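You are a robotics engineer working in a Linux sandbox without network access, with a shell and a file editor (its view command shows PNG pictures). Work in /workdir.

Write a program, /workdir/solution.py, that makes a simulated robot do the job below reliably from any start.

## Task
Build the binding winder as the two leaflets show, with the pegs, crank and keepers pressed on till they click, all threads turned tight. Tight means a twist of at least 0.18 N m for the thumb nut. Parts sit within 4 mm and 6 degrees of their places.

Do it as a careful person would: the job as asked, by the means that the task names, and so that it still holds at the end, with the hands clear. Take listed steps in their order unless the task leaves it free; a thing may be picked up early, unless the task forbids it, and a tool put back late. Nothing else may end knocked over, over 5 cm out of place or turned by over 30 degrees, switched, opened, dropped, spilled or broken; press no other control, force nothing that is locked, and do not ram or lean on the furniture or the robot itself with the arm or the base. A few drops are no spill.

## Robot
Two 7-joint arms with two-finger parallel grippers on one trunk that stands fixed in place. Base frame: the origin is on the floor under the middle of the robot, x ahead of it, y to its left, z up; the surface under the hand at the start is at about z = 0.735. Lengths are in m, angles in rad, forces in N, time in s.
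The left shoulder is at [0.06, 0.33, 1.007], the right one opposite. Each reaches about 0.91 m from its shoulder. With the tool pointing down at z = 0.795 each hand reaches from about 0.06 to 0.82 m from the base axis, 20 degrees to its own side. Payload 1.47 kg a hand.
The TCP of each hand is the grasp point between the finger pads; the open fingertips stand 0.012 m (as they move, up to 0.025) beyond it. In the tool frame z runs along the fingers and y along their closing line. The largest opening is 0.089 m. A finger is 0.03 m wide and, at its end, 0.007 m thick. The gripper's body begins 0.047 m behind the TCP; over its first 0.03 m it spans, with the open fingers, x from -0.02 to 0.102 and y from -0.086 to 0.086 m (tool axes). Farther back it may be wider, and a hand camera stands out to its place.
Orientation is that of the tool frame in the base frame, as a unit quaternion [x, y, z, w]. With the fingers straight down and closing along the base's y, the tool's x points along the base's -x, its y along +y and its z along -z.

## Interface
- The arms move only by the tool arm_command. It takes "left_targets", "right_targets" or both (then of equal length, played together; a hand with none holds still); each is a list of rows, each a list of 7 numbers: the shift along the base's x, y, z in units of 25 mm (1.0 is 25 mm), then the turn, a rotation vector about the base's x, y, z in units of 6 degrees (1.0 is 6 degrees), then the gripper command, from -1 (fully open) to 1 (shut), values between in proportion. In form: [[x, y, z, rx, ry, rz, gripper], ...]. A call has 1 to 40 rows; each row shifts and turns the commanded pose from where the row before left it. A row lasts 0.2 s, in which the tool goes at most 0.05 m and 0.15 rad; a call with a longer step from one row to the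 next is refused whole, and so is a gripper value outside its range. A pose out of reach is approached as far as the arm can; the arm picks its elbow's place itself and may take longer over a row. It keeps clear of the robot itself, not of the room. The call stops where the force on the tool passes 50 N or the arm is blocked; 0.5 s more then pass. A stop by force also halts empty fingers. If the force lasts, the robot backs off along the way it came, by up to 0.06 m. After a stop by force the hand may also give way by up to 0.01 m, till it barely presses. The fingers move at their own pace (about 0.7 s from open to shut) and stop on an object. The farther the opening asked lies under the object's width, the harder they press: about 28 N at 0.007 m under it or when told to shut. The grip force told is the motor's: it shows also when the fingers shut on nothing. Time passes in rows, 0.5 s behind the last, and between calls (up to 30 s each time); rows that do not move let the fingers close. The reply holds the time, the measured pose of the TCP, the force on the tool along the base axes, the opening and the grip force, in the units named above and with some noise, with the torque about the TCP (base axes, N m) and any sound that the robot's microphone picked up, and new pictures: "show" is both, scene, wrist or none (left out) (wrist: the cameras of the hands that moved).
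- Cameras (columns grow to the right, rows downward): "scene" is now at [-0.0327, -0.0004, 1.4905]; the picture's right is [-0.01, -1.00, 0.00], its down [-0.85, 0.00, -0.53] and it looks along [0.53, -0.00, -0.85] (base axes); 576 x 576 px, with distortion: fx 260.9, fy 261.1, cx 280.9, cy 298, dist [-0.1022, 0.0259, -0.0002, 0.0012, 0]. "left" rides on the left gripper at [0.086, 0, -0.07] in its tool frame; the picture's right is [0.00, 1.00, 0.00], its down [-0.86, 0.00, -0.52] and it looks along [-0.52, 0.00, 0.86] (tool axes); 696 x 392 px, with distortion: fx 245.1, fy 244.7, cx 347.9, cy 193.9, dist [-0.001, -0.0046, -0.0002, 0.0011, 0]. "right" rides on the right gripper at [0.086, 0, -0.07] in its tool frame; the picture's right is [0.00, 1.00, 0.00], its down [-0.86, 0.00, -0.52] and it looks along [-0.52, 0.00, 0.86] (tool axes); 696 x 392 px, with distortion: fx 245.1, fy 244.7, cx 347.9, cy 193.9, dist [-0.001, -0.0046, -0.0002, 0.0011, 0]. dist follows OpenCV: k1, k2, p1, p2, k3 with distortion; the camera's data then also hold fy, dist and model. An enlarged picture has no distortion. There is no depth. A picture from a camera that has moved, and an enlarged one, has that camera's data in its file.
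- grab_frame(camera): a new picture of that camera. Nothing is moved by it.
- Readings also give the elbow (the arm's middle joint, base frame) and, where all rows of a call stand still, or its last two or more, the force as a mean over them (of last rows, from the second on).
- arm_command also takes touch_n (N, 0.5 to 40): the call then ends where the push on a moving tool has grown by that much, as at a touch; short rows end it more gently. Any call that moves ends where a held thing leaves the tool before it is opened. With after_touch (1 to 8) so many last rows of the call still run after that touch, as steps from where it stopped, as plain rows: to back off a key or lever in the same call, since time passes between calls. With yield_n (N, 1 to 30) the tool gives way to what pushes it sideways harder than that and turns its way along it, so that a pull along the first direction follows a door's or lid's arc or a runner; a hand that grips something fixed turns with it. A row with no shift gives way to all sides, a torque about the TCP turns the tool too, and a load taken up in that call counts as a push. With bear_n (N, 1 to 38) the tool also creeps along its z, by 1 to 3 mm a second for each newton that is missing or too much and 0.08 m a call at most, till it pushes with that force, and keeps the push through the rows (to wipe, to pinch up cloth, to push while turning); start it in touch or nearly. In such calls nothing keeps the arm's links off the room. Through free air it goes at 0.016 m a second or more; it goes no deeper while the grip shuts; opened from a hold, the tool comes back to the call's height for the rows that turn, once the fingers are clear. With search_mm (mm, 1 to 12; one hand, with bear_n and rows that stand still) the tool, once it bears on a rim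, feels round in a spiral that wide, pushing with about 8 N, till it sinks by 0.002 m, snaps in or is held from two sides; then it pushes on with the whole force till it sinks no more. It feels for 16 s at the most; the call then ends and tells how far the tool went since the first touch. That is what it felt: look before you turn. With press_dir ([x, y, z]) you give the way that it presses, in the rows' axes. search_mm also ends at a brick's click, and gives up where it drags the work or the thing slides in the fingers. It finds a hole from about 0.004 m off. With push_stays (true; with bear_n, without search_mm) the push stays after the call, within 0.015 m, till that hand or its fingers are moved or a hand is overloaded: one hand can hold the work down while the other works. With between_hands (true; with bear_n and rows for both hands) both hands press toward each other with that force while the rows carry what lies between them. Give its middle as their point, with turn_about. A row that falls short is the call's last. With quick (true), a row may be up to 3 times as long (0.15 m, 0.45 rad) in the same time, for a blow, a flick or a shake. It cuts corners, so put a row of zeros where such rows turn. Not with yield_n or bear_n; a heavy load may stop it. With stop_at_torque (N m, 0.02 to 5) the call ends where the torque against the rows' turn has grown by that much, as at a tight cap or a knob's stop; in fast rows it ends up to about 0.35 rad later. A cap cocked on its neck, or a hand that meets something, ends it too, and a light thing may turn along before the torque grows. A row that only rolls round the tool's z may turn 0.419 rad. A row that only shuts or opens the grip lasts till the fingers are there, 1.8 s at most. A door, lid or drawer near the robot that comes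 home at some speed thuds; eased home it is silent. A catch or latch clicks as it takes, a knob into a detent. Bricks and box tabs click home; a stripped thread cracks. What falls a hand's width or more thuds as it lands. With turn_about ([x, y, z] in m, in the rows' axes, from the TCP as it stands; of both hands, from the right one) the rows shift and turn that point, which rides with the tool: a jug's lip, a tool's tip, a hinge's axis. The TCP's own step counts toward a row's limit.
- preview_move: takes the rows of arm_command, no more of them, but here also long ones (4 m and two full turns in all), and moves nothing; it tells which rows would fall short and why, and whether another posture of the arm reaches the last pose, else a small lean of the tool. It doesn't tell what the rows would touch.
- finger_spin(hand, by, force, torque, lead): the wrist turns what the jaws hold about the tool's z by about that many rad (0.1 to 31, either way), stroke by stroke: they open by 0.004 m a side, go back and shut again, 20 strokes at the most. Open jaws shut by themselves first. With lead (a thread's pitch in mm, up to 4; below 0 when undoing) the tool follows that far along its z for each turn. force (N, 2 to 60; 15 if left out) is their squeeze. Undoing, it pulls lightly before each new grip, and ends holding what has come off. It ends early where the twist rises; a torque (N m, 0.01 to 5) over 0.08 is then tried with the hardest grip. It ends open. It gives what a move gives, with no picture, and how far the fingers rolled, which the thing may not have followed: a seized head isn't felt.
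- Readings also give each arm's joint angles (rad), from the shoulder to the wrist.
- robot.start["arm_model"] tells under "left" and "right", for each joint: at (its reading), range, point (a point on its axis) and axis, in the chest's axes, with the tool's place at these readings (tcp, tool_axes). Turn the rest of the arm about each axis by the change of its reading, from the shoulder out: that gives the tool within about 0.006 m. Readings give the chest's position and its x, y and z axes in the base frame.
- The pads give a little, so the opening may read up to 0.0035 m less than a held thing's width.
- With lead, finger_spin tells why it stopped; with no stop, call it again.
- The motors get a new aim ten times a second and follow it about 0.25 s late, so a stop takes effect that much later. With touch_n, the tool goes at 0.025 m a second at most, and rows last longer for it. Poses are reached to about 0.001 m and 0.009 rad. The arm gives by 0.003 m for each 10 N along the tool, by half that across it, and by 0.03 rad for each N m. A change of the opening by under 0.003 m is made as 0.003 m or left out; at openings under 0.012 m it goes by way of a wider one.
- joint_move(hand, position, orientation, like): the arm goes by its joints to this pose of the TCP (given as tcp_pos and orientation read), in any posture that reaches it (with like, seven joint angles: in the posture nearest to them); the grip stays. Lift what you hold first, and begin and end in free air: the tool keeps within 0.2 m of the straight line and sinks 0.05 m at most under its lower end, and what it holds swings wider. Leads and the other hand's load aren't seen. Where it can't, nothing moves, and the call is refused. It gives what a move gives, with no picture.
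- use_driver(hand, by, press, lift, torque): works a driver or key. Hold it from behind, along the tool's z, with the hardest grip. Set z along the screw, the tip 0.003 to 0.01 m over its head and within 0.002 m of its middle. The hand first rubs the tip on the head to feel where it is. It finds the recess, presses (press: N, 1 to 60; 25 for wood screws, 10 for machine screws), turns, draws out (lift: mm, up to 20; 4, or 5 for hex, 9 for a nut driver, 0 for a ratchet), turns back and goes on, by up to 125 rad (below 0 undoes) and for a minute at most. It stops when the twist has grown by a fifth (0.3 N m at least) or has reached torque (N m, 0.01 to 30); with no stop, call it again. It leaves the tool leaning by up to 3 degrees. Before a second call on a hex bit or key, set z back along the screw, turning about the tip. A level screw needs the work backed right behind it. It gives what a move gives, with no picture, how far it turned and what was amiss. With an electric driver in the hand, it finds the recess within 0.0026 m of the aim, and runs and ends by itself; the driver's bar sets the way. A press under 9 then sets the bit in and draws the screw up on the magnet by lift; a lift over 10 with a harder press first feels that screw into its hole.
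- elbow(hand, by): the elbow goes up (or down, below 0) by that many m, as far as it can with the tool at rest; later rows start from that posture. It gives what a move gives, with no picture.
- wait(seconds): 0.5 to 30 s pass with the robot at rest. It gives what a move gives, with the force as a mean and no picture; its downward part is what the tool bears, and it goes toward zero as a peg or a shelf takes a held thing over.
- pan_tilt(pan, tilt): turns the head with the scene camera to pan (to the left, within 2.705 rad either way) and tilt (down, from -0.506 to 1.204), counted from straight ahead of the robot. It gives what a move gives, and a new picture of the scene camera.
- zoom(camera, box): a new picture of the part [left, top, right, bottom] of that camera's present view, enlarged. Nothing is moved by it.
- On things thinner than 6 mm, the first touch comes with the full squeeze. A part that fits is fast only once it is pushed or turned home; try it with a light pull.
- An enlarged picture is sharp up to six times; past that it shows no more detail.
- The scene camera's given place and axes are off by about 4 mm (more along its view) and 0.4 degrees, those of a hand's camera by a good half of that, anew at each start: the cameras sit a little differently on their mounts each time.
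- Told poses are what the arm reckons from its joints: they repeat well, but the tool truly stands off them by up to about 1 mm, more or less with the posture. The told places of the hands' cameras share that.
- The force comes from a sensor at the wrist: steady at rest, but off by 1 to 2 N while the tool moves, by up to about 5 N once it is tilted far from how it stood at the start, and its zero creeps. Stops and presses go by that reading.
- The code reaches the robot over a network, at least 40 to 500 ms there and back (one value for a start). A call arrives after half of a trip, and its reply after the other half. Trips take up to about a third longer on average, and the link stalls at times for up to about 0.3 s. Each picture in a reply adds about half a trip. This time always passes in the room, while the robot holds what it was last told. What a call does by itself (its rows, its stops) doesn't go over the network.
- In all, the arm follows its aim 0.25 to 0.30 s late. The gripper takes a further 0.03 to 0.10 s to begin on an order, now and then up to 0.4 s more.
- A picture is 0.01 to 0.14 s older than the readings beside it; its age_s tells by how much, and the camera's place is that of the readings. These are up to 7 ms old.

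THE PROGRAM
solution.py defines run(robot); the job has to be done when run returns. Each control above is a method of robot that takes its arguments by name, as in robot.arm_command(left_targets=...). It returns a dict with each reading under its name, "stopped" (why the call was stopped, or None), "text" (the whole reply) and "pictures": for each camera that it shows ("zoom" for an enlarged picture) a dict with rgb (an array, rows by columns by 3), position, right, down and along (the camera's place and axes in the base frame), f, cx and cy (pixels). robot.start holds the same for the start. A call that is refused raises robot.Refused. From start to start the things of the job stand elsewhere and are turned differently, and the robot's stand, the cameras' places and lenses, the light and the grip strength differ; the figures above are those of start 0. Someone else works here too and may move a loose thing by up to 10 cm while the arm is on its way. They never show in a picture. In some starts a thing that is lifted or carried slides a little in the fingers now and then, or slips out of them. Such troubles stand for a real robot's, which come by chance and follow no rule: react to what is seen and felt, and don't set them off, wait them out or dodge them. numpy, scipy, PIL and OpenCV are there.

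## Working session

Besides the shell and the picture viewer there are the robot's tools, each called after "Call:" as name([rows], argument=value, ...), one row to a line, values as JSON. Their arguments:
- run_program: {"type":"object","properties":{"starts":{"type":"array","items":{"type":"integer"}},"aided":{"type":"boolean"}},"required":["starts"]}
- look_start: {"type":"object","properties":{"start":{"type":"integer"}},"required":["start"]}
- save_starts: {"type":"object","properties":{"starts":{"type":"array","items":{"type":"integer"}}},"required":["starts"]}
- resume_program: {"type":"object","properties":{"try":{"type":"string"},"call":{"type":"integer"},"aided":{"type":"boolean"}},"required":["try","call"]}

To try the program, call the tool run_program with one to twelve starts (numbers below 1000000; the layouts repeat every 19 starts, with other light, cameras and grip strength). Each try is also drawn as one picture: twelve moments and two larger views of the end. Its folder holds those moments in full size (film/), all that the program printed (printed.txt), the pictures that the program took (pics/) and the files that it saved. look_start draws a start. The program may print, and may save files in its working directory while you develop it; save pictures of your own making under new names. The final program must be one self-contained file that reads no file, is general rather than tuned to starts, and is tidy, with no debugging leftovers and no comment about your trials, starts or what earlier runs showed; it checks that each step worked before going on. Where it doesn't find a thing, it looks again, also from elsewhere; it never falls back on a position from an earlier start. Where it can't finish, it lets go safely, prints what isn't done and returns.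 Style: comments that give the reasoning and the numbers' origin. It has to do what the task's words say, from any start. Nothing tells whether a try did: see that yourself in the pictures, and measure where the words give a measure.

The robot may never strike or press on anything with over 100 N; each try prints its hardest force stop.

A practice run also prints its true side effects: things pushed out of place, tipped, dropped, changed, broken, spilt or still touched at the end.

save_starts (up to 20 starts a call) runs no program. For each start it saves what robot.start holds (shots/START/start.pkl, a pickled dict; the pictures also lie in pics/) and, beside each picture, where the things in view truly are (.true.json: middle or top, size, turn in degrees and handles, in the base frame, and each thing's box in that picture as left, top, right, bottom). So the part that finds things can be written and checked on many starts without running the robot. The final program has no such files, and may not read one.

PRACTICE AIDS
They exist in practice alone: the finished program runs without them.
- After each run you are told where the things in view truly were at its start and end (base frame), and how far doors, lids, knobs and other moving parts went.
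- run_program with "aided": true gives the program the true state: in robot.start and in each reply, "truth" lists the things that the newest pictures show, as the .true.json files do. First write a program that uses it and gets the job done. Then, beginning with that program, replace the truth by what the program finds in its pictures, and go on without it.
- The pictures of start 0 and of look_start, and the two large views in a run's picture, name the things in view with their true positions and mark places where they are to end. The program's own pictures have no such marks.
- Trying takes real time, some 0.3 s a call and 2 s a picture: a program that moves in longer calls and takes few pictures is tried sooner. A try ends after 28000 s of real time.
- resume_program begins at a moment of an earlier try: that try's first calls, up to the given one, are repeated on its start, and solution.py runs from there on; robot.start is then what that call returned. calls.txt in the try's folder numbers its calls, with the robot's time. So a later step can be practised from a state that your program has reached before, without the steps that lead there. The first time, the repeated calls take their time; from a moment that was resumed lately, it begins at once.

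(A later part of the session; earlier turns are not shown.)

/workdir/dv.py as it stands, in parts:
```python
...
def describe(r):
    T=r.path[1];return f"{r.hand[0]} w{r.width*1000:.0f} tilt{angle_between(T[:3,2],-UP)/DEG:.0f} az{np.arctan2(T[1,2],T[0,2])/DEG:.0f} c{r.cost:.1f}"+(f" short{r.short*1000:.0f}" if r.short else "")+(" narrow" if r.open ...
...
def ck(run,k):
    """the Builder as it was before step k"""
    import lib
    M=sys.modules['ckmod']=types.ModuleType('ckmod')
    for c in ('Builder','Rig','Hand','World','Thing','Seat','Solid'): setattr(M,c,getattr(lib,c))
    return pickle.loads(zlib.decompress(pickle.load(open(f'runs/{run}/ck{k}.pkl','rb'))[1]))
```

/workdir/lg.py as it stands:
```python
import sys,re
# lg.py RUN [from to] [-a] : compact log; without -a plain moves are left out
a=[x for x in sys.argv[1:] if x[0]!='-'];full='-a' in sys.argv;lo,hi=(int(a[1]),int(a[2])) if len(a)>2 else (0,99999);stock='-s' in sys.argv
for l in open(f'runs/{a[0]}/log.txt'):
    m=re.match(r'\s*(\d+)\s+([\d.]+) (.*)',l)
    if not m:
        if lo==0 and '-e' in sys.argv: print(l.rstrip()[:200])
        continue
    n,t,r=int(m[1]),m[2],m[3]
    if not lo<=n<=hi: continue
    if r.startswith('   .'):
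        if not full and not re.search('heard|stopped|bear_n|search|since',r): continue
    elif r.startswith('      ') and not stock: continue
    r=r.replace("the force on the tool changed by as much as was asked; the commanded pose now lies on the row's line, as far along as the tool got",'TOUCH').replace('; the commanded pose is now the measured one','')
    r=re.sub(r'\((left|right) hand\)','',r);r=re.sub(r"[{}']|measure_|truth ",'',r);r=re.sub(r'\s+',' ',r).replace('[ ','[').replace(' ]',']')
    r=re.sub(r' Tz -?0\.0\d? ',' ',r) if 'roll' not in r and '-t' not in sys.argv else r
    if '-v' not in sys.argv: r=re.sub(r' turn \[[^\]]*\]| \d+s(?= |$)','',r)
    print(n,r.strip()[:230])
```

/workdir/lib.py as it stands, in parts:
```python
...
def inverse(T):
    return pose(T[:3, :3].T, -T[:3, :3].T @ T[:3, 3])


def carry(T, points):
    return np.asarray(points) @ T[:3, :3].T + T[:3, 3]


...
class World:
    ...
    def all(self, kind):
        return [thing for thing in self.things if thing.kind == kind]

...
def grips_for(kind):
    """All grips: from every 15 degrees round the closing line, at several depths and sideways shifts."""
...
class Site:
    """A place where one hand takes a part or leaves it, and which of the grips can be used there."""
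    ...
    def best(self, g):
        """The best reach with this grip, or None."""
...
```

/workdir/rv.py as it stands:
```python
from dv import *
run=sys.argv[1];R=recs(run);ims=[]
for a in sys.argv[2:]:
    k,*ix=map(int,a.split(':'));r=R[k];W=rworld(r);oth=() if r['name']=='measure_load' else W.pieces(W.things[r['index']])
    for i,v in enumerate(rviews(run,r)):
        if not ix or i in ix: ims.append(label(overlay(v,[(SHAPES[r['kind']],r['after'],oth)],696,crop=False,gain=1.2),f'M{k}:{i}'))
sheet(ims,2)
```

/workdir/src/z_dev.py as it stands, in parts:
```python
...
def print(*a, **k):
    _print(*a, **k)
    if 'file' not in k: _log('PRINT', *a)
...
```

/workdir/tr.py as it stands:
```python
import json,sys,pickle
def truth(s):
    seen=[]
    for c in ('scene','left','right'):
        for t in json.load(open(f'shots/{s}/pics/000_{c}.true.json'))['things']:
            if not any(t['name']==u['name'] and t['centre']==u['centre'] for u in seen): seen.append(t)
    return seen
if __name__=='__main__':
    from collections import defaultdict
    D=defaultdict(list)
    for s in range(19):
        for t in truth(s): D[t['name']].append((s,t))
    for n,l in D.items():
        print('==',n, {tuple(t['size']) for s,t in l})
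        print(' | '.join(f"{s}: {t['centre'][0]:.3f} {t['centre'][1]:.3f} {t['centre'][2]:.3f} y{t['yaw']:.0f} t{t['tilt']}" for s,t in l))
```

```bash
cd /workdir && cp -r src src_bak8 && cat ed.py && python lg.py 024_start61 -s | grep -n -A28 "STEP 8" | cut -c1-200 | head -70; cat src/g_arm.py | sed -n 150,401p
```

```text
import glob
def _p(p): return glob.glob('/workdir/src/'+p+'*')[0]
def sub(p,*pairs):
    p=_p(p);s=open(p).read()
    for a,b in zip(pairs[::2],pairs[1::2]):
        assert s.count(a)==1,(p,s.count(a),a[:80])
        s=s.replace(a,b)
    open(p,'w').write(s)
def between(p,a,b,new):
    """replace from the start of a up to (not including) b"""
    p=_p(p);s=open(p).read();assert s.count(a)==1,(s.count(a),a);i=s.index(a);j=s.index(b,i+1) if b else len(s);open(p,'w').write(s[:i]+new+s[j:])
126:408 STEP 8 press the right peg in real 1532
127-408 PRINT Trying again: no hand gets at the peg
128-409 TAKE_STOCK
129-416 M56 refind base True share 0.91 moved [0.1 0.1 0.3] | off [0.3 0.1 0.1] tilt 0.1/0 yaw 90.0/90.0
130-416 M57 refind block True share 0.80 moved [-0. 0. 0.]
131-416 base [400.3 44.1 755.1] | off [0.3 0.1 0.1] tilt 0.1/0 yaw 90.0/90.0
132-416 block [558.6 -87.1 757.1]
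133-416 reel [559.3 -86.7 826.9] | off [0.9 0.2 -0.3] tilt 0.2/0 yaw 16.5/31.0
134-416 peg [452.5 21.5 785.1] | off [1.5 0.5 3.1] tilt 0.4/3 yaw -101.1/164.0
135-416 upright [338. 482.4 790.] | off [-0. 0.4 -0.] tilt 0.5/0 yaw 69.5/70.0
136-416 upright [626.6 431. 789.9] | off [0.6 1. -0.1] tilt 0.3/0 yaw 15.5/15.0
137-416 keeper [408.4 587.2 744.9] | off [0.4 0.2 -0.1] tilt 0.0/0 yaw 90.6/90.0
138-416 keeper [630.2 151.6 753.9] | off [1.2 0.6 -0.1] tilt 0.0/0 yaw 15.4/-165.0
139-416 peg [574.1 37.3 751.1] | off [1.1 0.3 0.1] tilt 87.8/88 yaw 122.8/-82.0
140-416 PRINT Trying again: no hand gets at the peg
141-416 TAKE_STOCK
142-422 M59 refind base True share 0.91 moved [-0. -0. 0.] | off [0.3 0.1 0.1] tilt 0.1/0 yaw 90.0/90.0
143-422 M60 refind block True share 0.80 moved [0. 0. -0.]
144-422 base [400.3 44.1 755.1] | off [0.3 0.1 0.1] tilt 0.1/0 yaw 90.0/90.0
145-422 block [558.6 -87.1 757.1]
146-422 reel [559.3 -86.7 826.9] | off [0.9 0.2 -0.3] tilt 0.2/0 yaw 16.5/31.0
147-422 peg [452.5 21.5 785.1] | off [1.5 0.5 3.1] tilt 0.4/3 yaw -101.1/164.0
148-422 upright [337.9 482.4 789.9] | off [-0.1 0.4 -0.1] tilt 0.2/0 yaw 69.6/70.0
149-422 upright [626.6 430.9 789.9] | off [0.6 0.9 -0.1] tilt 0.3/0 yaw 15.5/15.0
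150-422 keeper [408.4 587.3 744.9] | off [0.4 0.3 -0.1] tilt 0.0/0 yaw 90.4/90.0
151-422 keeper [630.3 151.5 753.9] | off [1.3 0.5 -0.1] tilt 0.0/0 yaw 15.9/-165.0
152-422 peg [574.1 37.4 751.1] | off [1.1 0.4 0.1] tilt 87.9/88 yaw 122.6/-82.0
153-422 PRINT Trying again: no hand gets at the peg
154-422 TAKE_STOCK
class Hull:
    """Convex pieces, each with a margin, packed for testing many points at once."""

    def __init__(self, solids, margins):
        self.solids, self.margins = solids, margins
        self.corners = np.vstack([s.corners for s in solids])
        self.corner_margins = np.repeat(margins, [len(s.corners) for s in solids])
        self.low, self.high = self.corners.min(0) - max(margins), self.corners.max(0) + max(margins)
        self.normals = np.vstack([s.normals for s in solids])
        self.offsets = np.concatenate([s.offsets + m for s, m in zip(solids, margins)])
        self.starts = np.cumsum([0] + [len(s.offsets) for s in solids[:-1]])

    def gaps(self, points):
        return np.maximum.reduceat(self.normals @ points.T - self.offsets[:, None], self.starts).min(0)

    def gap(self, points, limit):
        """The least distance to any of the points, up to the limit."""
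        points = points[((points > self.low - limit) & (points < self.high + limit)).all(1)]
        return min(limit, self.gaps(points).min()) if len(points) else limit


def bracket(outline, half_width, side=1):
    return Solid([(x, side * y, z) for x in (-half_width, half_width) for y, z in outline])


GRIPPER_BODY = [
    Solid([(a * x, b * y, z) for a in (-1, 1) for b in (-1, 1)
           for x, y, z in ((20, 32, -47), (24, 51, -75), (37.5, 51, -110), (37.5, 45, -150))]),
    lathe([(39, -150), (53, -158), (53, -172), (39, -182)], sides=8),
    cuboid((-58, -30), (-22, 22), (-120, -82)),
    Solid([(x, y, z) for y in (-14, 14) for x, z in ((75, -78), (96, -66), (110, -87), (88, -101), (30, -132), (30, -115))])]


@functools.lru_cache(maxsize=None)
def gripper_mm(width):
    half, tip = width / 2, fingertip(width * MM) / MM
    knuckle = np.interp(width, (0, 30, 89), (53, 66, 86)), np.interp(width, (0, 30, 89), (-36, -44, -68))
    solids, margins = [], []
    for side in (-1, 1):
        solids += [bracket([(half, tip), (half + 6.8, tip), (half + 6.8, tip - 40), (half, tip - 40)], 15.5, side),
                   bracket([(half + 3, tip - 7), (half + 7, tip - 7), (half + 13, tip - 11), (half + 13, tip - 42),
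                            (half + 3, tip - 42)], 9, side),
                   bracket([(half + 4, tip - 41), (half + 17, tip - 39), (half + 32, tip - 55), knuckle, (45, -95),
                            (15, -75)], 11, side)]
        margins += [0, 0, 1.5 * MM]
    return Hull(solids + GRIPPER_BODY, margins + [3 * MM] * len(GRIPPER_BODY))


def gripper(width):
    """The gripper at this opening, in the tool's frame."""
    return gripper_mm(int(np.clip(round(width / MM), 0, 88)))


LIMBS = 4


def arm_pieces(hand, q, width, tool):
    """An arm's limbs and then its gripper as (solid, pose), for telling what they hide in a picture."""
    rays = np.array([unit(d) for d in itertools.product((-1, 0, 1), repeat=3) if any(d)])
    balls = [middle + rays * 1.15 * radius for middle, radius in zip(arm_balls(hand, q), BALL_RADII)]
    shoulder = SHOULDER[hand] + np.vstack([rays * 0.12, rays * 0.08 - 0.3 * UP])
    limbs = [shoulder] + [np.vstack(balls[a:b]) for a, b in ((0, 4), (3, 8), (7, 10))]
    return [(Solid(limb / MM), np.eye(4)) for limb in limbs] + [(solid, tool) for solid in gripper(width).solids]


# ---------------------------------------------------------------------------------------------
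# Clearances
# ---------------------------------------------------------------------------------------------

# The table ends this far from the board's middle.  Behind its ends are a wall (right) and another table's things (left).
TABLE_END = 0.625


class Room:
    """What one hand has to keep clear of: the things (but for those left out), the furniture and the other arm.

    The margins shrink with care, from 1 down to 0.  Tool poses from which the work has gone wrong are shunned.
    """

    def __init__(self, world, left_out, other_arm, extra=(), care=1.0, shunned=()):
        self.care, self.shunned = care, shunned
        placed = [(thing.shape, thing.T) for thing in world.things if thing not in left_out] + list(extra)
        self.clouds = [carry(T, shape.skin) for shape, T in placed]
        # Large flat pieces are tested against the gripper's corners too, which could slip between skin points.
        large = [(SHAPES["board"].solids[0], world.board)] + [
            (shape.solids[0], T) for shape, T in placed if len(shape.solids) == 1 and shape.radius > 0.1]
        self.large = [(solid, inverse(T)) for solid, T in large]
        self.leaflets = [(solid, inverse(T)) for solid, T in world.leaflets]
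        self.across = inverse(world.board)[0]
        hand, q, width = other_arm
        self.balls = np.vstack([COLUMNS, TRUNK, np.c_[arm_balls(hand, q), BALL_RADII]])
        edges = np.vstack([solid.edges for solid in gripper(width).solids])
        self.clouds.append(carry(tool_at(hand, q), along_edges(edges, 6 * MM)[0]))
        self.coarse = np.vstack([cloud[::12] for cloud in self.clouds])
        self.centres = np.array([(cloud.min(0) + cloud.max(0)) / 2 for cloud in self.clouds])
        self.sizes = np.array([np.linalg.norm(cloud - c, axis=1).max() for cloud, c in zip(self.clouds, self.centres)])

    def furniture_gap(self, points):
        """Distances to the leaflets (with up to 8 mm for how well they are known), the wall and the next table's things."""
        sideways = points @ self.across[:3] + self.across[3]
        gaps = [TABLE_END - sideways, np.maximum(TABLE_END + 0.035 + sideways, points[..., 2] - 1.02)]
        return np.min(gaps + [solid.gap(carry(back, points)) - (12 * self.care - 4) * MM for solid, back in self.leaflets], 0)

    def floor_gap(self, hull, T):
        corners = carry(T, hull.corners)
        gaps = np.min([corners[:, 2] - TABLE_Z] + [solid.gap(carry(back, corners)) for solid, back in self.large], 0)
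        return (gaps - hull.corner_margins).min()

    def things_gap(self, hull, T, limit):
        """The hull's distance from everything but the floor, up to the limit."""
        back = inverse(T)
        gap = min(limit, (self.furniture_gap(carry(T, hull.corners)) - hull.corner_margins).min(),
                  (hull.gaps(carry(back, self.balls[:, :3])) - self.balls[:, 3]).min())
        for k in np.nonzero(hull.gaps(carry(back, self.centres)) < self.sizes + limit)[0]:
            gap = min(gap, hull.gap(carry(back, self.clouds[k]), limit))
        return gap

    def way_gap(self, way):
        """The least gap over (hull, pose) pairs, up to 10 mm; 0 if it is too small to go by."""
        (hull, T), least, limit = way[0], (0.3 + 1.7 * self.care) * MM, 10 * MM
        if hull.gap(carry(inverse(T), self.coarse), least) < least:
            return 0
        for hull, T in way:
            limit = self.things_gap(hull, T, limit)
            if limit < least:
                return 0
        return limit

    def arm_gap(self, hand, q):
        """The least distance of the arm's links from anything; q may hold many postures."""
        balls = arm_balls(hand, q)
        to_room = np.minimum(self.furniture_gap(balls), balls[..., 2] - BOARD_Z) - BALL_RADII
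        to_robot = np.linalg.norm(balls[..., None, :] - self.balls[:, :3], axis=-1) - self.balls[:, 3] - BALL_RADII[:, None]
        # The shoulder stays where it is, and up to the elbow the arm stands on its column.
        to_robot[..., :5, :len(COLUMNS)] = 1
        gap = np.minimum(to_room, to_robot.min(-1))[..., 1:].min(-1)
        # Folded up, the arm brings its wrist and gripper close to its own upper arm.
        hand_end = np.concatenate([balls[..., 7:, :], 3 * balls[..., 9:, :] - 2 * balls[..., 8:9, :]], -2)
        gap = np.minimum(gap, np.linalg.norm(hand_end[..., None, :] - balls[..., None, :4, :], axis=-1).min((-1, -2)) - 0.135)
        if np.ndim(q) == 1:
            distances = np.linalg.norm(self.coarse - balls[4:, None], axis=-1).min(1)
            gap = min(gap, (distances - BALL_RADII[4:]).min())
        return gap

    def hides(self, T, point):
        """Whether something stands between the camera of a tool at T and the point."""
        line = carry(T, CAMERA_MOUNT[:3, 3]) - point
        along = np.clip((self.coarse - point) @ line / (line @ line), 0.03 / norm(line), 1)
        return np.linalg.norm(self.coarse - point - along[:, None] * line, axis=1).min() < 9 * MM

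    def posture(self, hand, path, near=None):
        """The best posture for the first tool pose from which the arm can rise and can follow the others, and its cost."""
        Q = postures(hand, path[0])
        Q = Q[self.arm_gap(hand, Q) > 0.01] if len(Q) else Q
        if not len(Q):
            return None
        costs = strain(hand, Q) + (0 if near is None else 0.05 * ((Q - near) ** 2).sum(1))
        ill_fated = sum(name == hand and is_close(T, path[0], 0.08, 40 * DEG) for name, T in self.shunned)
        for _ in range(4):
            k = costs.argmin()
            if costs[k] > 6:
                break
            q, worst = Q[k], 0
            for T in [shifted(path[0], 0.08 * self.care * UP), *path]:
                q = follow(hand, Q[k] if T is path[0] else q, T)
                if q is None or self.arm_gap(hand, q) < 0.004:
                    break
                worst = max(worst, strain(hand, q))
            else:
                return Q[k], (costs[k] + worst) / 2 + 1.7 * ill_fated
            costs = np.where(np.abs(Q - Q[k]).max(1) < 0.35, np.inf, costs)
        return None

    def stance(self, hand, candidates, width, stand_off):
        """Of (cost, tool pose) pairs, the best that the empty hand gets to along its fingers: (cost, pose, first posture)."""
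        hull, best = gripper(width), None
        for cost, T in sorted(candidates, key=lambda c: c[0]):
            if best and cost > best[0]:
                break
            way = [shifted(T, -T[:3, 2] * stand_off * share) for share in (0, 0.3, 0.6, 1)]
            gap = self.floor_gap(hull, T) > MM and self.way_gap([(hull, P) for P in way])
            posture = gap and self.posture(hand, [way[-1], T])
            if posture and (best is None or cost + 4 * MM / gap + 0.6 * posture[1] < best[0]):
                best = cost + 4 * MM / gap + 0.6 * posture[1], T, posture[0]
        return best


# ---------------------------------------------------------------------------------------------
# Routes through free air.  joint_move turns all joints evenly from one posture to the next.
# ---------------------------------------------------------------------------------------------

def between(a, b):
    return a + np.linspace(0, 1, 3 + int(np.abs(b - a).sum() / 0.07))[:, None] * (b - a)


def short_legs(hand, a, b):
    """Stops on the way from a to b, so that no leg bows out or sinks by as much as joint_move forbids."""
    tcp = links(hand, between(a, b))[3]
    bow = np.linalg.norm(tcp - np.linspace(tcp[0], tcp[-1], len(tcp)), axis=1).max()
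    if bow < 0.13 and tcp[:, 2].min() > min(tcp[0, 2], tcp[-1, 2]) - 0.03 and np.abs(b - a).max() < 2.9:
        return [b]
    return short_legs(hand, a, (a + b) / 2) + short_legs(hand, (a + b) / 2, b)


def find_route(room, hand, start, goal, hull, chance, clearance=25 * MM, detour=False):
    """Postures that lead from start to goal, the hull that far clear of all once it is away from the ends; or None."""
    def gap(q):
        T = tool_at(hand, q)
        return min(room.floor_gap(hull, T), room.things_gap(hull, T, 0.03), room.arm_gap(hand, q) + 0.012)

    def corners(q):
        return carry(tool_at(hand, q), hull.corners[::6])

    ends = [(corners(q), gap(q) - 1.5 * MM) for q in (start, goal)]

    def wanted(q):
        return min(clearance, *(least + 0.15 * np.linalg.norm(corners(q) - end, axis=1).max() for end, least in ends))

    @functools.lru_cache(maxsize=None)
    def clear(a, b):
        steps = between(np.array(a), np.array(b))
        return all(gap(q) > wanted(q) for first in (2, 0, 1, 3) for q in steps[first::4])

    def is_open(stops):
        return all(clear(tuple(a), tuple(b)) for a, b in zip(stops, stops[1:]))

    def ways_out(q):
        T = tool_at(hand, q)
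        inward = unit((SHOULDER[hand] - T[:3, 3]) * (1, 1, 0))
        shifts = (0.07 * UP, 0.16 * UP, 0.1 * UP + 0.08 * inward, 0.06 * UP - 0.08 * T[:3, 2], -0.06 * T[:3, 2])
        return [[q]] + [[q, out] for out in (follow(hand, q, shifted(T, shift)) for shift in shifts) if out is not None]

    def routes():
        """The plain routes first, and then those from two trees of ways that grow toward each other by chance."""
        trees = [[way for way in ways_out(q) if is_open(way)] for q in (start, goal)]
        for via in [] if detour else [[], [(start + goal) / 4 + PARKED[hand] / 2], [PARKED[hand]]]:
            for out, back in sorted(itertools.product(*trees), key=lambda ways: len(ways[0]) + len(ways[1])):
                yield out + via + back[::-1]
        for _ in range(400):
            q = start + (goal - start) * chance.random()
            q = np.clip(q + (PARKED[hand] - q) * chance.random() ** 2 + chance.normal(0, 0.3, 7), JOINT_LOW + 0.2, JOINT_HIGH - 0.2)
            if gap(q) < clearance + 5 * MM:
                continue
            nearest = [sorted(tree, key=lambda way: norm(way[-1] - q) + 0.3 * len(way))[:4] for tree in trees]
            out, back = (next((way + [q] for way in ways if is_open([way[-1], q])), None) for ways in nearest)
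            if out and back:
                yield out + back[-2::-1]
            elif out or back:
                trees[out is None].append(out or back)

    stops = next(filter(is_open, routes()), None)
    return stops and [stop for a, b in zip(stops, stops[1:]) for stop in short_legs(hand, a, b)]
```

```bash
cd /workdir && cat > t44.py <<'E'
from dv import *
b=ck('024_start61',8);W=b.world
peg=[t for t in W.all('peg') if t.carrier is None][0]
print(np.round(peg.T,3));print('ends',carry(peg.T,np.array([[0,0,0],[0,0,.063]]))*1000)
blk=W.all('block')[0];print('in block',np.round(carry(inverse(blk.T)@peg.T,np.array([[0,0,0],[0,0,.063]]))*1000,1))
G=grips_for('peg')
for care in (1,0.4,0):
  for name,hand in b.hands.items():
    room=b.room(hand,peg,care=care,parked=True);s=Site(room,name,G,peg.T,True)
    ok=[g for g in np.argsort(G.costs+s.rough.min(1)) if np.isfinite(s.rough[g].min()) and s.best(g)]
    print(care,name,len(ok),[(describe(s.best(g)),round(G.costs[g],1)) for g in ok[:3]])
E
OMP_NUM_THREADS=1 timeout 560 python t44.py; python lg.py 024_start61 330 408 | cut -c1-200
```

```text
[[-0.07  0.28  0.96  0.54]
 [ 0.11 -0.95  0.29  0.03]
 [ 0.99  0.13  0.04  0.75]
 [ 0.    0.    0.    1.  ]]
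ends [[543.86  28.22 749.91]
 [604.12  46.45 752.27]]
in block [[115.3  14.6   5.9]
 [133.5 -45.7   8.2]]
1 left 0 []
1 right 0 []
0.4 left 0 []
0.4 right 0 []
0 left 0 []
0 right 0 []
330 . a l 3 [558. -86.7 908.7] F [0.4, -0.3, 24.9] w 0.0 heard: snap
333 M42 standing crank True share 0.82 moved [-0.1 0.6 -1.2] seat off [-0.3 0.1 -0.4] | off [0.3 1. -0.8] tilt 0.4/0 yaw 16.5/17.0
333 STEP 7 press the left peg in real 1302
333 PLAN M43 peg l w12 tilt15 az-66 c0.6 short0 open28 care1 -> l w12 tilt75 az-120 c1.4 short6 open28 care1 seat real 1304
333 TAKE peg
337 M44 refind peg True share 0.77 moved [-3.4 0.4 0.] | off [0.8 0.6 0.1] tilt 87.9/88 yaw -168.7/-179.0
343 INSERT peg
344 . j l 0 [544. 103.8 842.3] F [0.4, 0.5, -0.4] w 0.0 dq 0.54 stopped : the held thing left the tool
344 PRINT Trying again: the left arm was stopped on its way: stopped : the held thing left the tool
346 TAKE_STOCK
353 M45 refind base True share 0.93 moved [0.4 0.3 -0.] | off [0.7 0.2 0.1] tilt 0.1/0 yaw 90.0/90.0
353 M46 refind block True share 0.80 moved [0.3 -0.6 0.2]
353 PLAN M47 peg r w12 tilt15 az65 c1.7 short0 open28 care1 -> r w12 tilt75 az75 c1.5 short6 open28 care1 seat real 1362
353 TAKE peg
356 M48 refind peg True share 0.69 moved [-0.8 -0.4 0.1] | off [0.3 -0.3 0.2] tilt 87.9/88 yaw 22.0/7.0
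363 INSERT peg
374 M49 load peg share 0.82 moved [0.1 -0.3 -0.6] | off [0.5 -1.1 0.8] tilt 0.6/0 yaw -105.2/165.0
374 M50 flat base share 0.85 moved [-0.2 0.2 -0.5] | off [0.5 0.4 -0.3] tilt 0.2/0 yaw 90.1/90.0
380 . a r 16 touch_n: 4 [446.8 0.8 802.7] F [-0.4, 0.3, -0.1] Tz -0.14 w 11.9 stopped in row 11 : TOUCH
381 . a r 8 touch_n: 7 [446.5 0.4 801.4] F [-0.4, -0.8, 0.7] Tz -0.13 w 11.9 stopped in row 6 : TOUCH
382 . a r 7 touch_n: 7 [446.4 0.7 801.4] F [-0.1, -0.1, 1.2] Tz -0.14 w 11.9 stopped in row 5 : TOUCH
383 . a r 2 bear_n: 10, search_mm: 4 [445.3 0.3 795.8] F [-0.5, -0.8, 0.5] Tz -0.15 w 11.9 the right tool went since the first touch: [-0.0013, -0.0001, -0.0054] stopped in row 2 : it sank and bears a
387 M51 standing peg True share 0.92 moved [0.1 -1. -0.1] seat off [-0. -0.1 5.3] | off [1.1 0.1 -0.5] tilt 1.2/1 yaw -114.8/164.0
387 PRESS peg
394 M52 flat base share 0.89 moved [-0.3 -0.3 0.2] | off [0.2 0. -0.2] tilt 0.1/0 yaw 90.0/90.0
394 M53 standing peg True share 0.84 moved [0.4 0.3 2.4] seat off [-0.1 0.1 7.7] | off [1.3 0.1 2.] tilt 0.4/1 yaw -119.9/164.0
396 . a r 11 touch_n: 3 [452.7 22.6 843.1] F [-1.0, -0.5, 0.5] w 0.0 stopped in row 8 : TOUCH
405 . a r 3 [451.5 21.6 837.3] F [0.2, 0.0, 21.0] w 0.0 heard: snap
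408 M54 standing peg True share 0.85 moved [0.1 -0.6 -4.3] seat off [-0.3 -0.1 3.4] | off [1.4 0.5 2.7] tilt 0.4/3 yaw -101.1/164.0
408 STEP 8 press the right peg in real 1532
408 PRINT Trying again: no hand gets at the peg
```

```bash
cd /workdir && python lg.py 024_start62 0 100 -s | cut -c1-200 | head -30; ls runs/024_start62/pics | head -60 | tr '\n' ' '; cat src/i_rig.py
```

```text
0 STEP 0 find the parts real 1
11 CALIBRATE_HAND base
14 M0 refind base True share 0.52 moved [-7.4 -13.3 -0.1] | off [-2.5 0.2 0.3] tilt 0.5/0 yaw 91.5/91.0
20 scene: (array([0., 0., 0.]), array([0., 0., 0.])), right: (array([0., 0., 0.]), array([0., 0., 0.])), left: (array([0.1, -0.4, -6.]), array([1.5, -0.6, -0.4]))
20 CALIBRATE_HAND block
25 M1 refind block True share 0.45 moved [-6.6 -1. 0.3] | off [-0.1 11.6 0.4] tilt 0.1/0 yaw 90.0/-90.0
31 PRINT Looking again: the right cameras views of the block do not agree
39 CALIBRATE_HAND base
42 M2 refind base True share 0.89 moved [-5.5 -12.6 -0.2] | off [-0.5 0.7 0.2] tilt 0.1/0 yaw 91.6/91.0
48 scene: (array([0., 0., 0.]), array([0., 0., 0.])), right: (array([0., 0., 0.]), array([0., 0., 0.])), left: (array([0.3, -0.3, -5.8]), array([1.9, -0.6, -0.5]))
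48 CALIBRATE_HAND block
53 M3 refind block True share 0.44 moved [-6.7 -0.2 0.2] | off [-0.1 12.1 0.3] tilt 0.1/0 yaw 90.0/-90.0
59 PRINT Looking again: the right cameras views of the block do not agree
67 CALIBRATE_HAND base
70 M4 refind base True share 0.87 moved [-4.4 -13.1 -0.1] | off [-0.1 0.6 0.2] tilt 0.2/0 yaw 91.5/91.0
76 scene: (array([0., 0., 0.]), array([0., 0., 0.])), right: (array([0., 0., 0.]), array([0., 0., 0.])), left: (array([0.2, -0.4, -5.9]), array([1.5, -0.3, -0.2]))
76 CALIBRATE_HAND block
81 M5 refind block True share 0.75 moved [-5.8 -13. 0.4] | off [0.1 -0.4 0.5] tilt 0.1/0 yaw 90.0/-90.0
87 scene: (array([0., 0., 0.]), array([0., 0., 0.])), right: (array([0.6, 0.3, 1.5]), array([1.2, -0.3, -0.3])), left: (array([0.2, -0.4, -5.9]), array([1.5, -0.3, -0.2]))
87 CALIBRATE_HEAD
94 TAKE_STOCK
94 M6 refind base True share 0.92 moved [-0. -0. 0.] | off [-0.1 0.5 0.1] tilt 0.0/0 yaw 91.5/91.0
94 M7 refind block True share 0.82 moved [-0. -0. -0.]
94 base [578.9 81.5 755.1] | off [-0.1 0.5 0.1] tilt 0.0/0 yaw 91.5/91.0
94 block [550.8 -132.7 757.4]
94 disc [422.4 -212.6 750.6] | off [0.4 -0.6 0.6] tilt 0.2/0 yaw 1.7/99.0
94 roll [429.7 71.5 760.1] | off [-0.3 -0.5 0.1] tilt 0.2/0 yaw 0.7/26.0
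94 axle [604.9 -122.3 811.2] | off [-0.1 0.7 0.2] tilt 0.5/0 yaw -7.4/-13.0
94 nut [430.8 230.6 750.] | off [-0.2 -0.4 -0.] tilt 0.0/0 yaw 7.4/-16.0
94 crank [601.9 353.4 753.4] | off [-0.1 0.4 0.4] tilt 90.0/90 yaw -98.4/-99.0
000_left.json 000_left.png 000_right.json 000_right.png 000_scene.json 000_scene.png 008_zoom.json 008_zoom.png 009_zoom.json 009_zoom.png 010_zoom.json 010_zoom.png 011_zoom.json 011_zoom.png 012_zoom.json 012_zoom.png 013_zoom.json 013_zoom.png 018_zoom.json 018_zoom.png 020_zoom.json 020_zoom.png 023_zoom.json 023_zoom.png 026_zoom.json 026_zoom.png 032_zoom.json 032_zoom.png 035_zoom.json 035_zoom.png 037_zoom.json 037_zoom.png 040_zoom.json 040_zoom.png 041_scene.json 041_scene.png 043_zoom.json 043_zoom.png 044_zoom.json 044_zoom.png 045_zoom.json 045_zoom.png 046_zoom.json 046_zoom.png 047_zoom.json 047_zoom.png 049_zoom.json 049_zoom.png 053_zoom.json 053_zoom.png 055_zoom.json 055_zoom.png 058_zoom.json 058_zoom.png 061_zoom.json 061_zoom.png 067_zoom.json 067_zoom.png 070_zoom.json 070_zoom.png 

# ---------------------------------------------------------------------------------------------
# The robot
# ---------------------------------------------------------------------------------------------

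class Hand:
    """One arm with its gripper.  It can stand in as the carrier of a Thing."""

    def __init__(self, rig, name):
        self.rig, self.name, self.load = rig, name, None
        self.asked = self.width

    def reading(self, what):
        return np.array(self.rig.readings[f"{self.name}_{what}"], float)

    @property
    def T(self):
        return pose(Rotation.from_quat(self.reading("orientation")).as_matrix(), self.reading("tcp_pos"))

    @property
    def q(self):
        return self.reading("joint angles")

    @property
    def width(self):
        return float(self.reading("grip_width"))

    @property
    def other(self):
        return self.rig.hands[OTHER[self.name]]

    def hull(self):
        """The gripper with what it holds."""
        bare = gripper(self.width)
        held = self.load.shape.moved(self.load.offset)[0] if self.load else []
        return Hull(bare.solids + held, bare.margins + [0] * len(held))

    def row(self, shift=np.zeros(3), turn=np.zeros(3), opening=None):
        """One row for arm_command; the opening stays as last asked unless a new one is given."""
        self.asked = self.asked if opening is None else opening
        return np.r_[shift / (25 * MM), turn / (6 * DEG), np.clip(1 - 2 * self.asked / FULL_OPENING, -1, 1)].tolist()

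    def command(self, rows, **options):
        return self.rig.call("arm_command", **{self.name + "_targets": rows}, **options)

    def set_opening(self, opening):
        self.command([self.row(opening=opening)])

    def move(self, T, pace=25 * MM, rest=0, **options):
        """Go straight to a pose, by so much a row, and stand for some rows.  Returns why it stopped short, if it did."""
        now = self.T
        shift, turn = T[:3, 3] - now[:3, 3], rotvec(T[:3, :3] @ now[:3, :3].T)
        count = int(np.clip(np.ceil(max(norm(shift) / pace, norm(turn) / 0.1)), 1, 40 - rest))
        return self.command([self.row(shift / count, turn / count)] * count + [self.row()] * rest, **options)["stopped"]

    def go(self, T, pace=25 * MM, rest=0):
        """Move through free air."""
        stopped = self.move(T, pace, rest)
        if stopped:
            raise Setback(f"the {self.name} hand was stopped: {stopped}")

    def settle(self, T):
        """Go to a pose and take out what the arm falls short by."""
        self.go(T, 15 * MM, rest=1)
        for _ in range(3):
            now = self.T
            shift, turn = T[:3, 3] - now[:3, 3], rotvec(T[:3, :3] @ now[:3, :3].T)
            if norm(shift) < 0.45 * MM and norm(turn) < 0.3 * DEG:
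                return
            if norm(shift) > 0.01:
                break
            # The arm moves in steps of about 0.7 mm, so a small miss made up in full would only change its sign.
            share = 1 if norm(shift) > 1.5 * MM else 0.6
            self.command([self.row(shift * share, turn * share), self.row()])
        if norm((self.T - T)[:3, 3]) > 3 * MM:
            raise Setback(f"the {self.name} hand falls short of its aim")

    def bear(self, force, direction, rows, **options):
        return self.command([self.row()] * rows, bear_n=force, press_dir=np.array(direction).tolist(), **options)

    def push(self, direction, point, zero, limit):
        """One step of a push that grows to the limit, with the TCP kept on the line through the point.

        Left to itself the arm drifts outward by 0.25 mm for each newton, which tips and jams what it pushes.
        Returns the push as felt; zero is the force reading in free air.
        """
        felt = self.reading("force") - zero
        step = give(self.name, self.q, direction * np.clip(limit + felt @ direction, -4, 4))
        aside = 0.7 * (point - self.T[:3, 3]) + 0.15 * MM * felt
        aside -= direction * (aside @ direction)
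        self.command([self.row(step[:3] + aside, step[3:])] + [self.row()] * 2)
        return -(self.reading("force") - zero) @ direction

    def shove(self, direction, force):
        """A push under the robot's own control, which goes on where a far-out arm takes its yielding for a blockage."""
        step = give(self.name, self.q, direction * force) / 4
        against_drift = self.row(step[:3] - direction * (step[:3] @ direction), step[3:])
        self.command([against_drift] * 4 + [self.row()] * 8, bear_n=force, press_dir=direction.tolist())

    def let_up(self, T, zero):
        """Go from a push to a nearby pose.  Rows count from the arm's aim, which lies off by what it has yielded."""
        self.move(nudged(T, give(self.name, self.q, self.reading("force") - zero), T[:3, 3]), 8 * MM)

    def roll_rows(self, angle):
        """Rows that roll the tool about its z; these may turn 0.419 rad each."""
        count = int(np.ceil(abs(angle) / 0.405))
        return [self.row(turn=self.T[:3, 2] * angle / count)] * count

    def swing_through(self, stops):
        """Go by the joints from stop to stop; False if the arm takes another posture on the way."""
        for stop in stops:
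            T = tool_at(self.name, stop)
            stopped = self.rig.call("joint_move", hand=self.name, position=T[:3, 3].tolist(), like=stop.tolist(),
                                    orientation=Rotation.from_matrix(T[:3, :3]).as_quat().tolist())["stopped"]
            if stopped:
                raise Setback(f"the {self.name} arm was stopped on its way: {stopped}")
            if np.abs(self.q - stop).max() > 0.4:
                return False
        return True

    def is_at(self, q):
        return np.abs(self.q - q).max() < 0.2 and norm((tool_at(self.name, q) - self.T)[:3]) < 0.01

    def is_near(self, T):
        """Whether a short straight move gets to the pose."""
        return is_close(self.T, T, 0.1, 35 * DEG)

    def travel(self, goal, room):
        """Go to a posture.  The arm's own choice of elbow knows nothing of the room, so every stop is given."""
        refusals = rises = 0
        while not self.is_at(goal) and refusals < 9 and rises < 4:
            # The robot may refuse a leg for reasons of its own; then others are tried, from a little higher up at times.
            routes = (find_route(room, self.name, self.q, goal, self.hull(), self.rig.chance, clearance, refusals > 0)
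                      for clearance in (25 * MM, 16 * MM))
            stops = next(filter(None, routes), None)
            try:
                if stops is None or refusals % 4 == 3:
                    rises, refusals = rises + 1, refusals + (stops is not None)
                    self.go(shifted(self.T, 0.03 * UP))
                elif self.swing_through(stops):
                    return
                else:
                    refusals += 1
            except Refusal:
                refusals += 1
        if not self.is_at(goal):
            raise Setback(f"no way was found for the {self.name} arm")


class Rig:
    """The robot's readings, sounds and cameras."""

    def __init__(self, robot):
        self.robot, self.readings, self.lenses = robot, dict(robot.start), dict(robot.start["pictures"])
        self.hands = {name: Hand(self, name) for name in HANDS}
        self.corrections = {camera: np.eye(4) for camera in self.lenses}
        self.clicks = 0
        self.chance = np.random.default_rng(0)

    def call(self, control, **arguments):
        try:
            reply = getattr(self.robot, control)(**arguments)
        except self.robot.Refused as reason:
            raise Refusal(f"{control} was refused: {reason}") from None
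        self.readings.update(reply)
        self.clicks += any("snap" in line or "click" in line for line in reply["text"].splitlines() if line.startswith("heard"))
        return reply

    def told(self, camera):
        """Where the camera is said to be.  A hand's camera is reckoned from the tool, which is read more steadily."""
        return camera_pose(self.lenses[camera]) if camera == "scene" else self.hands[camera].T @ CAMERA_MOUNT

    def frame(self, camera):
        return np.array(self.lenses[camera]["rgb"].shape[1::-1])

    def box_round(self, camera, points):
        """Corners of the part of the camera's own picture that shows these points."""
        lens = self.lenses[camera]
        local = carry(inverse(self.told(camera) @ self.corrections[camera]), points)
        xy = np.clip(local[:, :2] / np.maximum(local[:, 2:], 0.01), -1.5, 1.5)
        r2, (k1, k2) = (xy ** 2).sum(1, keepdims=True), lens.get("dist", (0, 0))[:2]
        pixels = np.clip(xy * (1 + k1 * r2 + k2 * r2 ** 2) * lens["f"] + (lens["cx"], lens["cy"]), 0, self.frame(camera))
        return pixels.min(0), pixels.max(0)

    def zoom(self, camera, low, high):
        """A view of at least this part of the picture, enlarged by up to the six times that stay sharp."""
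        frame = self.frame(camera)
        size = frame * np.clip(((high - low) / frame).max(), 1 / 6, 1)
        low = np.clip((low + high - size) / 2, 0, frame - size)
        reply = self.call("zoom", camera=camera, box=np.round(np.r_[low, low + size]).astype(int).tolist())
        picture = reply["pictures"]["zoom"]
        return View(camera, picture["rgb"], self.told(camera), picture["f"], (picture["cx"], picture["cy"]))

    def finished(self, view, subject=None):
        """The view with its camera's correction, and the arms and their loads (but for the subject) as screens."""
        view.T = view.told @ self.corrections[view.camera]
        for hand in self.hands.values():
            pieces = arm_pieces(hand.name, hand.q, hand.width, hand.T)
            # A hand's camera sees neither its own arm nor its own housing, which is the last piece.
            view.screens += pieces[LIMBS:-1] if hand.name == view.camera else pieces
            if hand.load and hand.load is not subject:
                view.screens += [(solid, hand.load.T) for solid in hand.load.shape.solids]
        return view

    def look(self, camera, points, margin, subject=None):
        """An enlarged view of the points and of what lies within the margin round them."""
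        around = np.vstack([points + sign * axis * margin for axis in np.eye(3) for sign in (-1, 1)])
        return self.finished(self.zoom(camera, *self.box_round(camera, around)), subject)

    def survey(self, camera, points, columns, rows):
        """One large view of the points, from overlapping enlarged ones."""
        low, high = self.box_round(camera, points)
        frame = self.frame(camera)
        size = frame * ((high - low) / frame / (columns, rows)).max() + 8
        lows = itertools.product(*map(np.linspace, low, high - size, (columns, rows)))
        return self.finished(stitch([self.zoom(camera, np.array(corner), corner + size) for corner in lows]))
```

```bash
cd /workdir && python rv.py 024_start62 1 5
```

```text
(no output)
```

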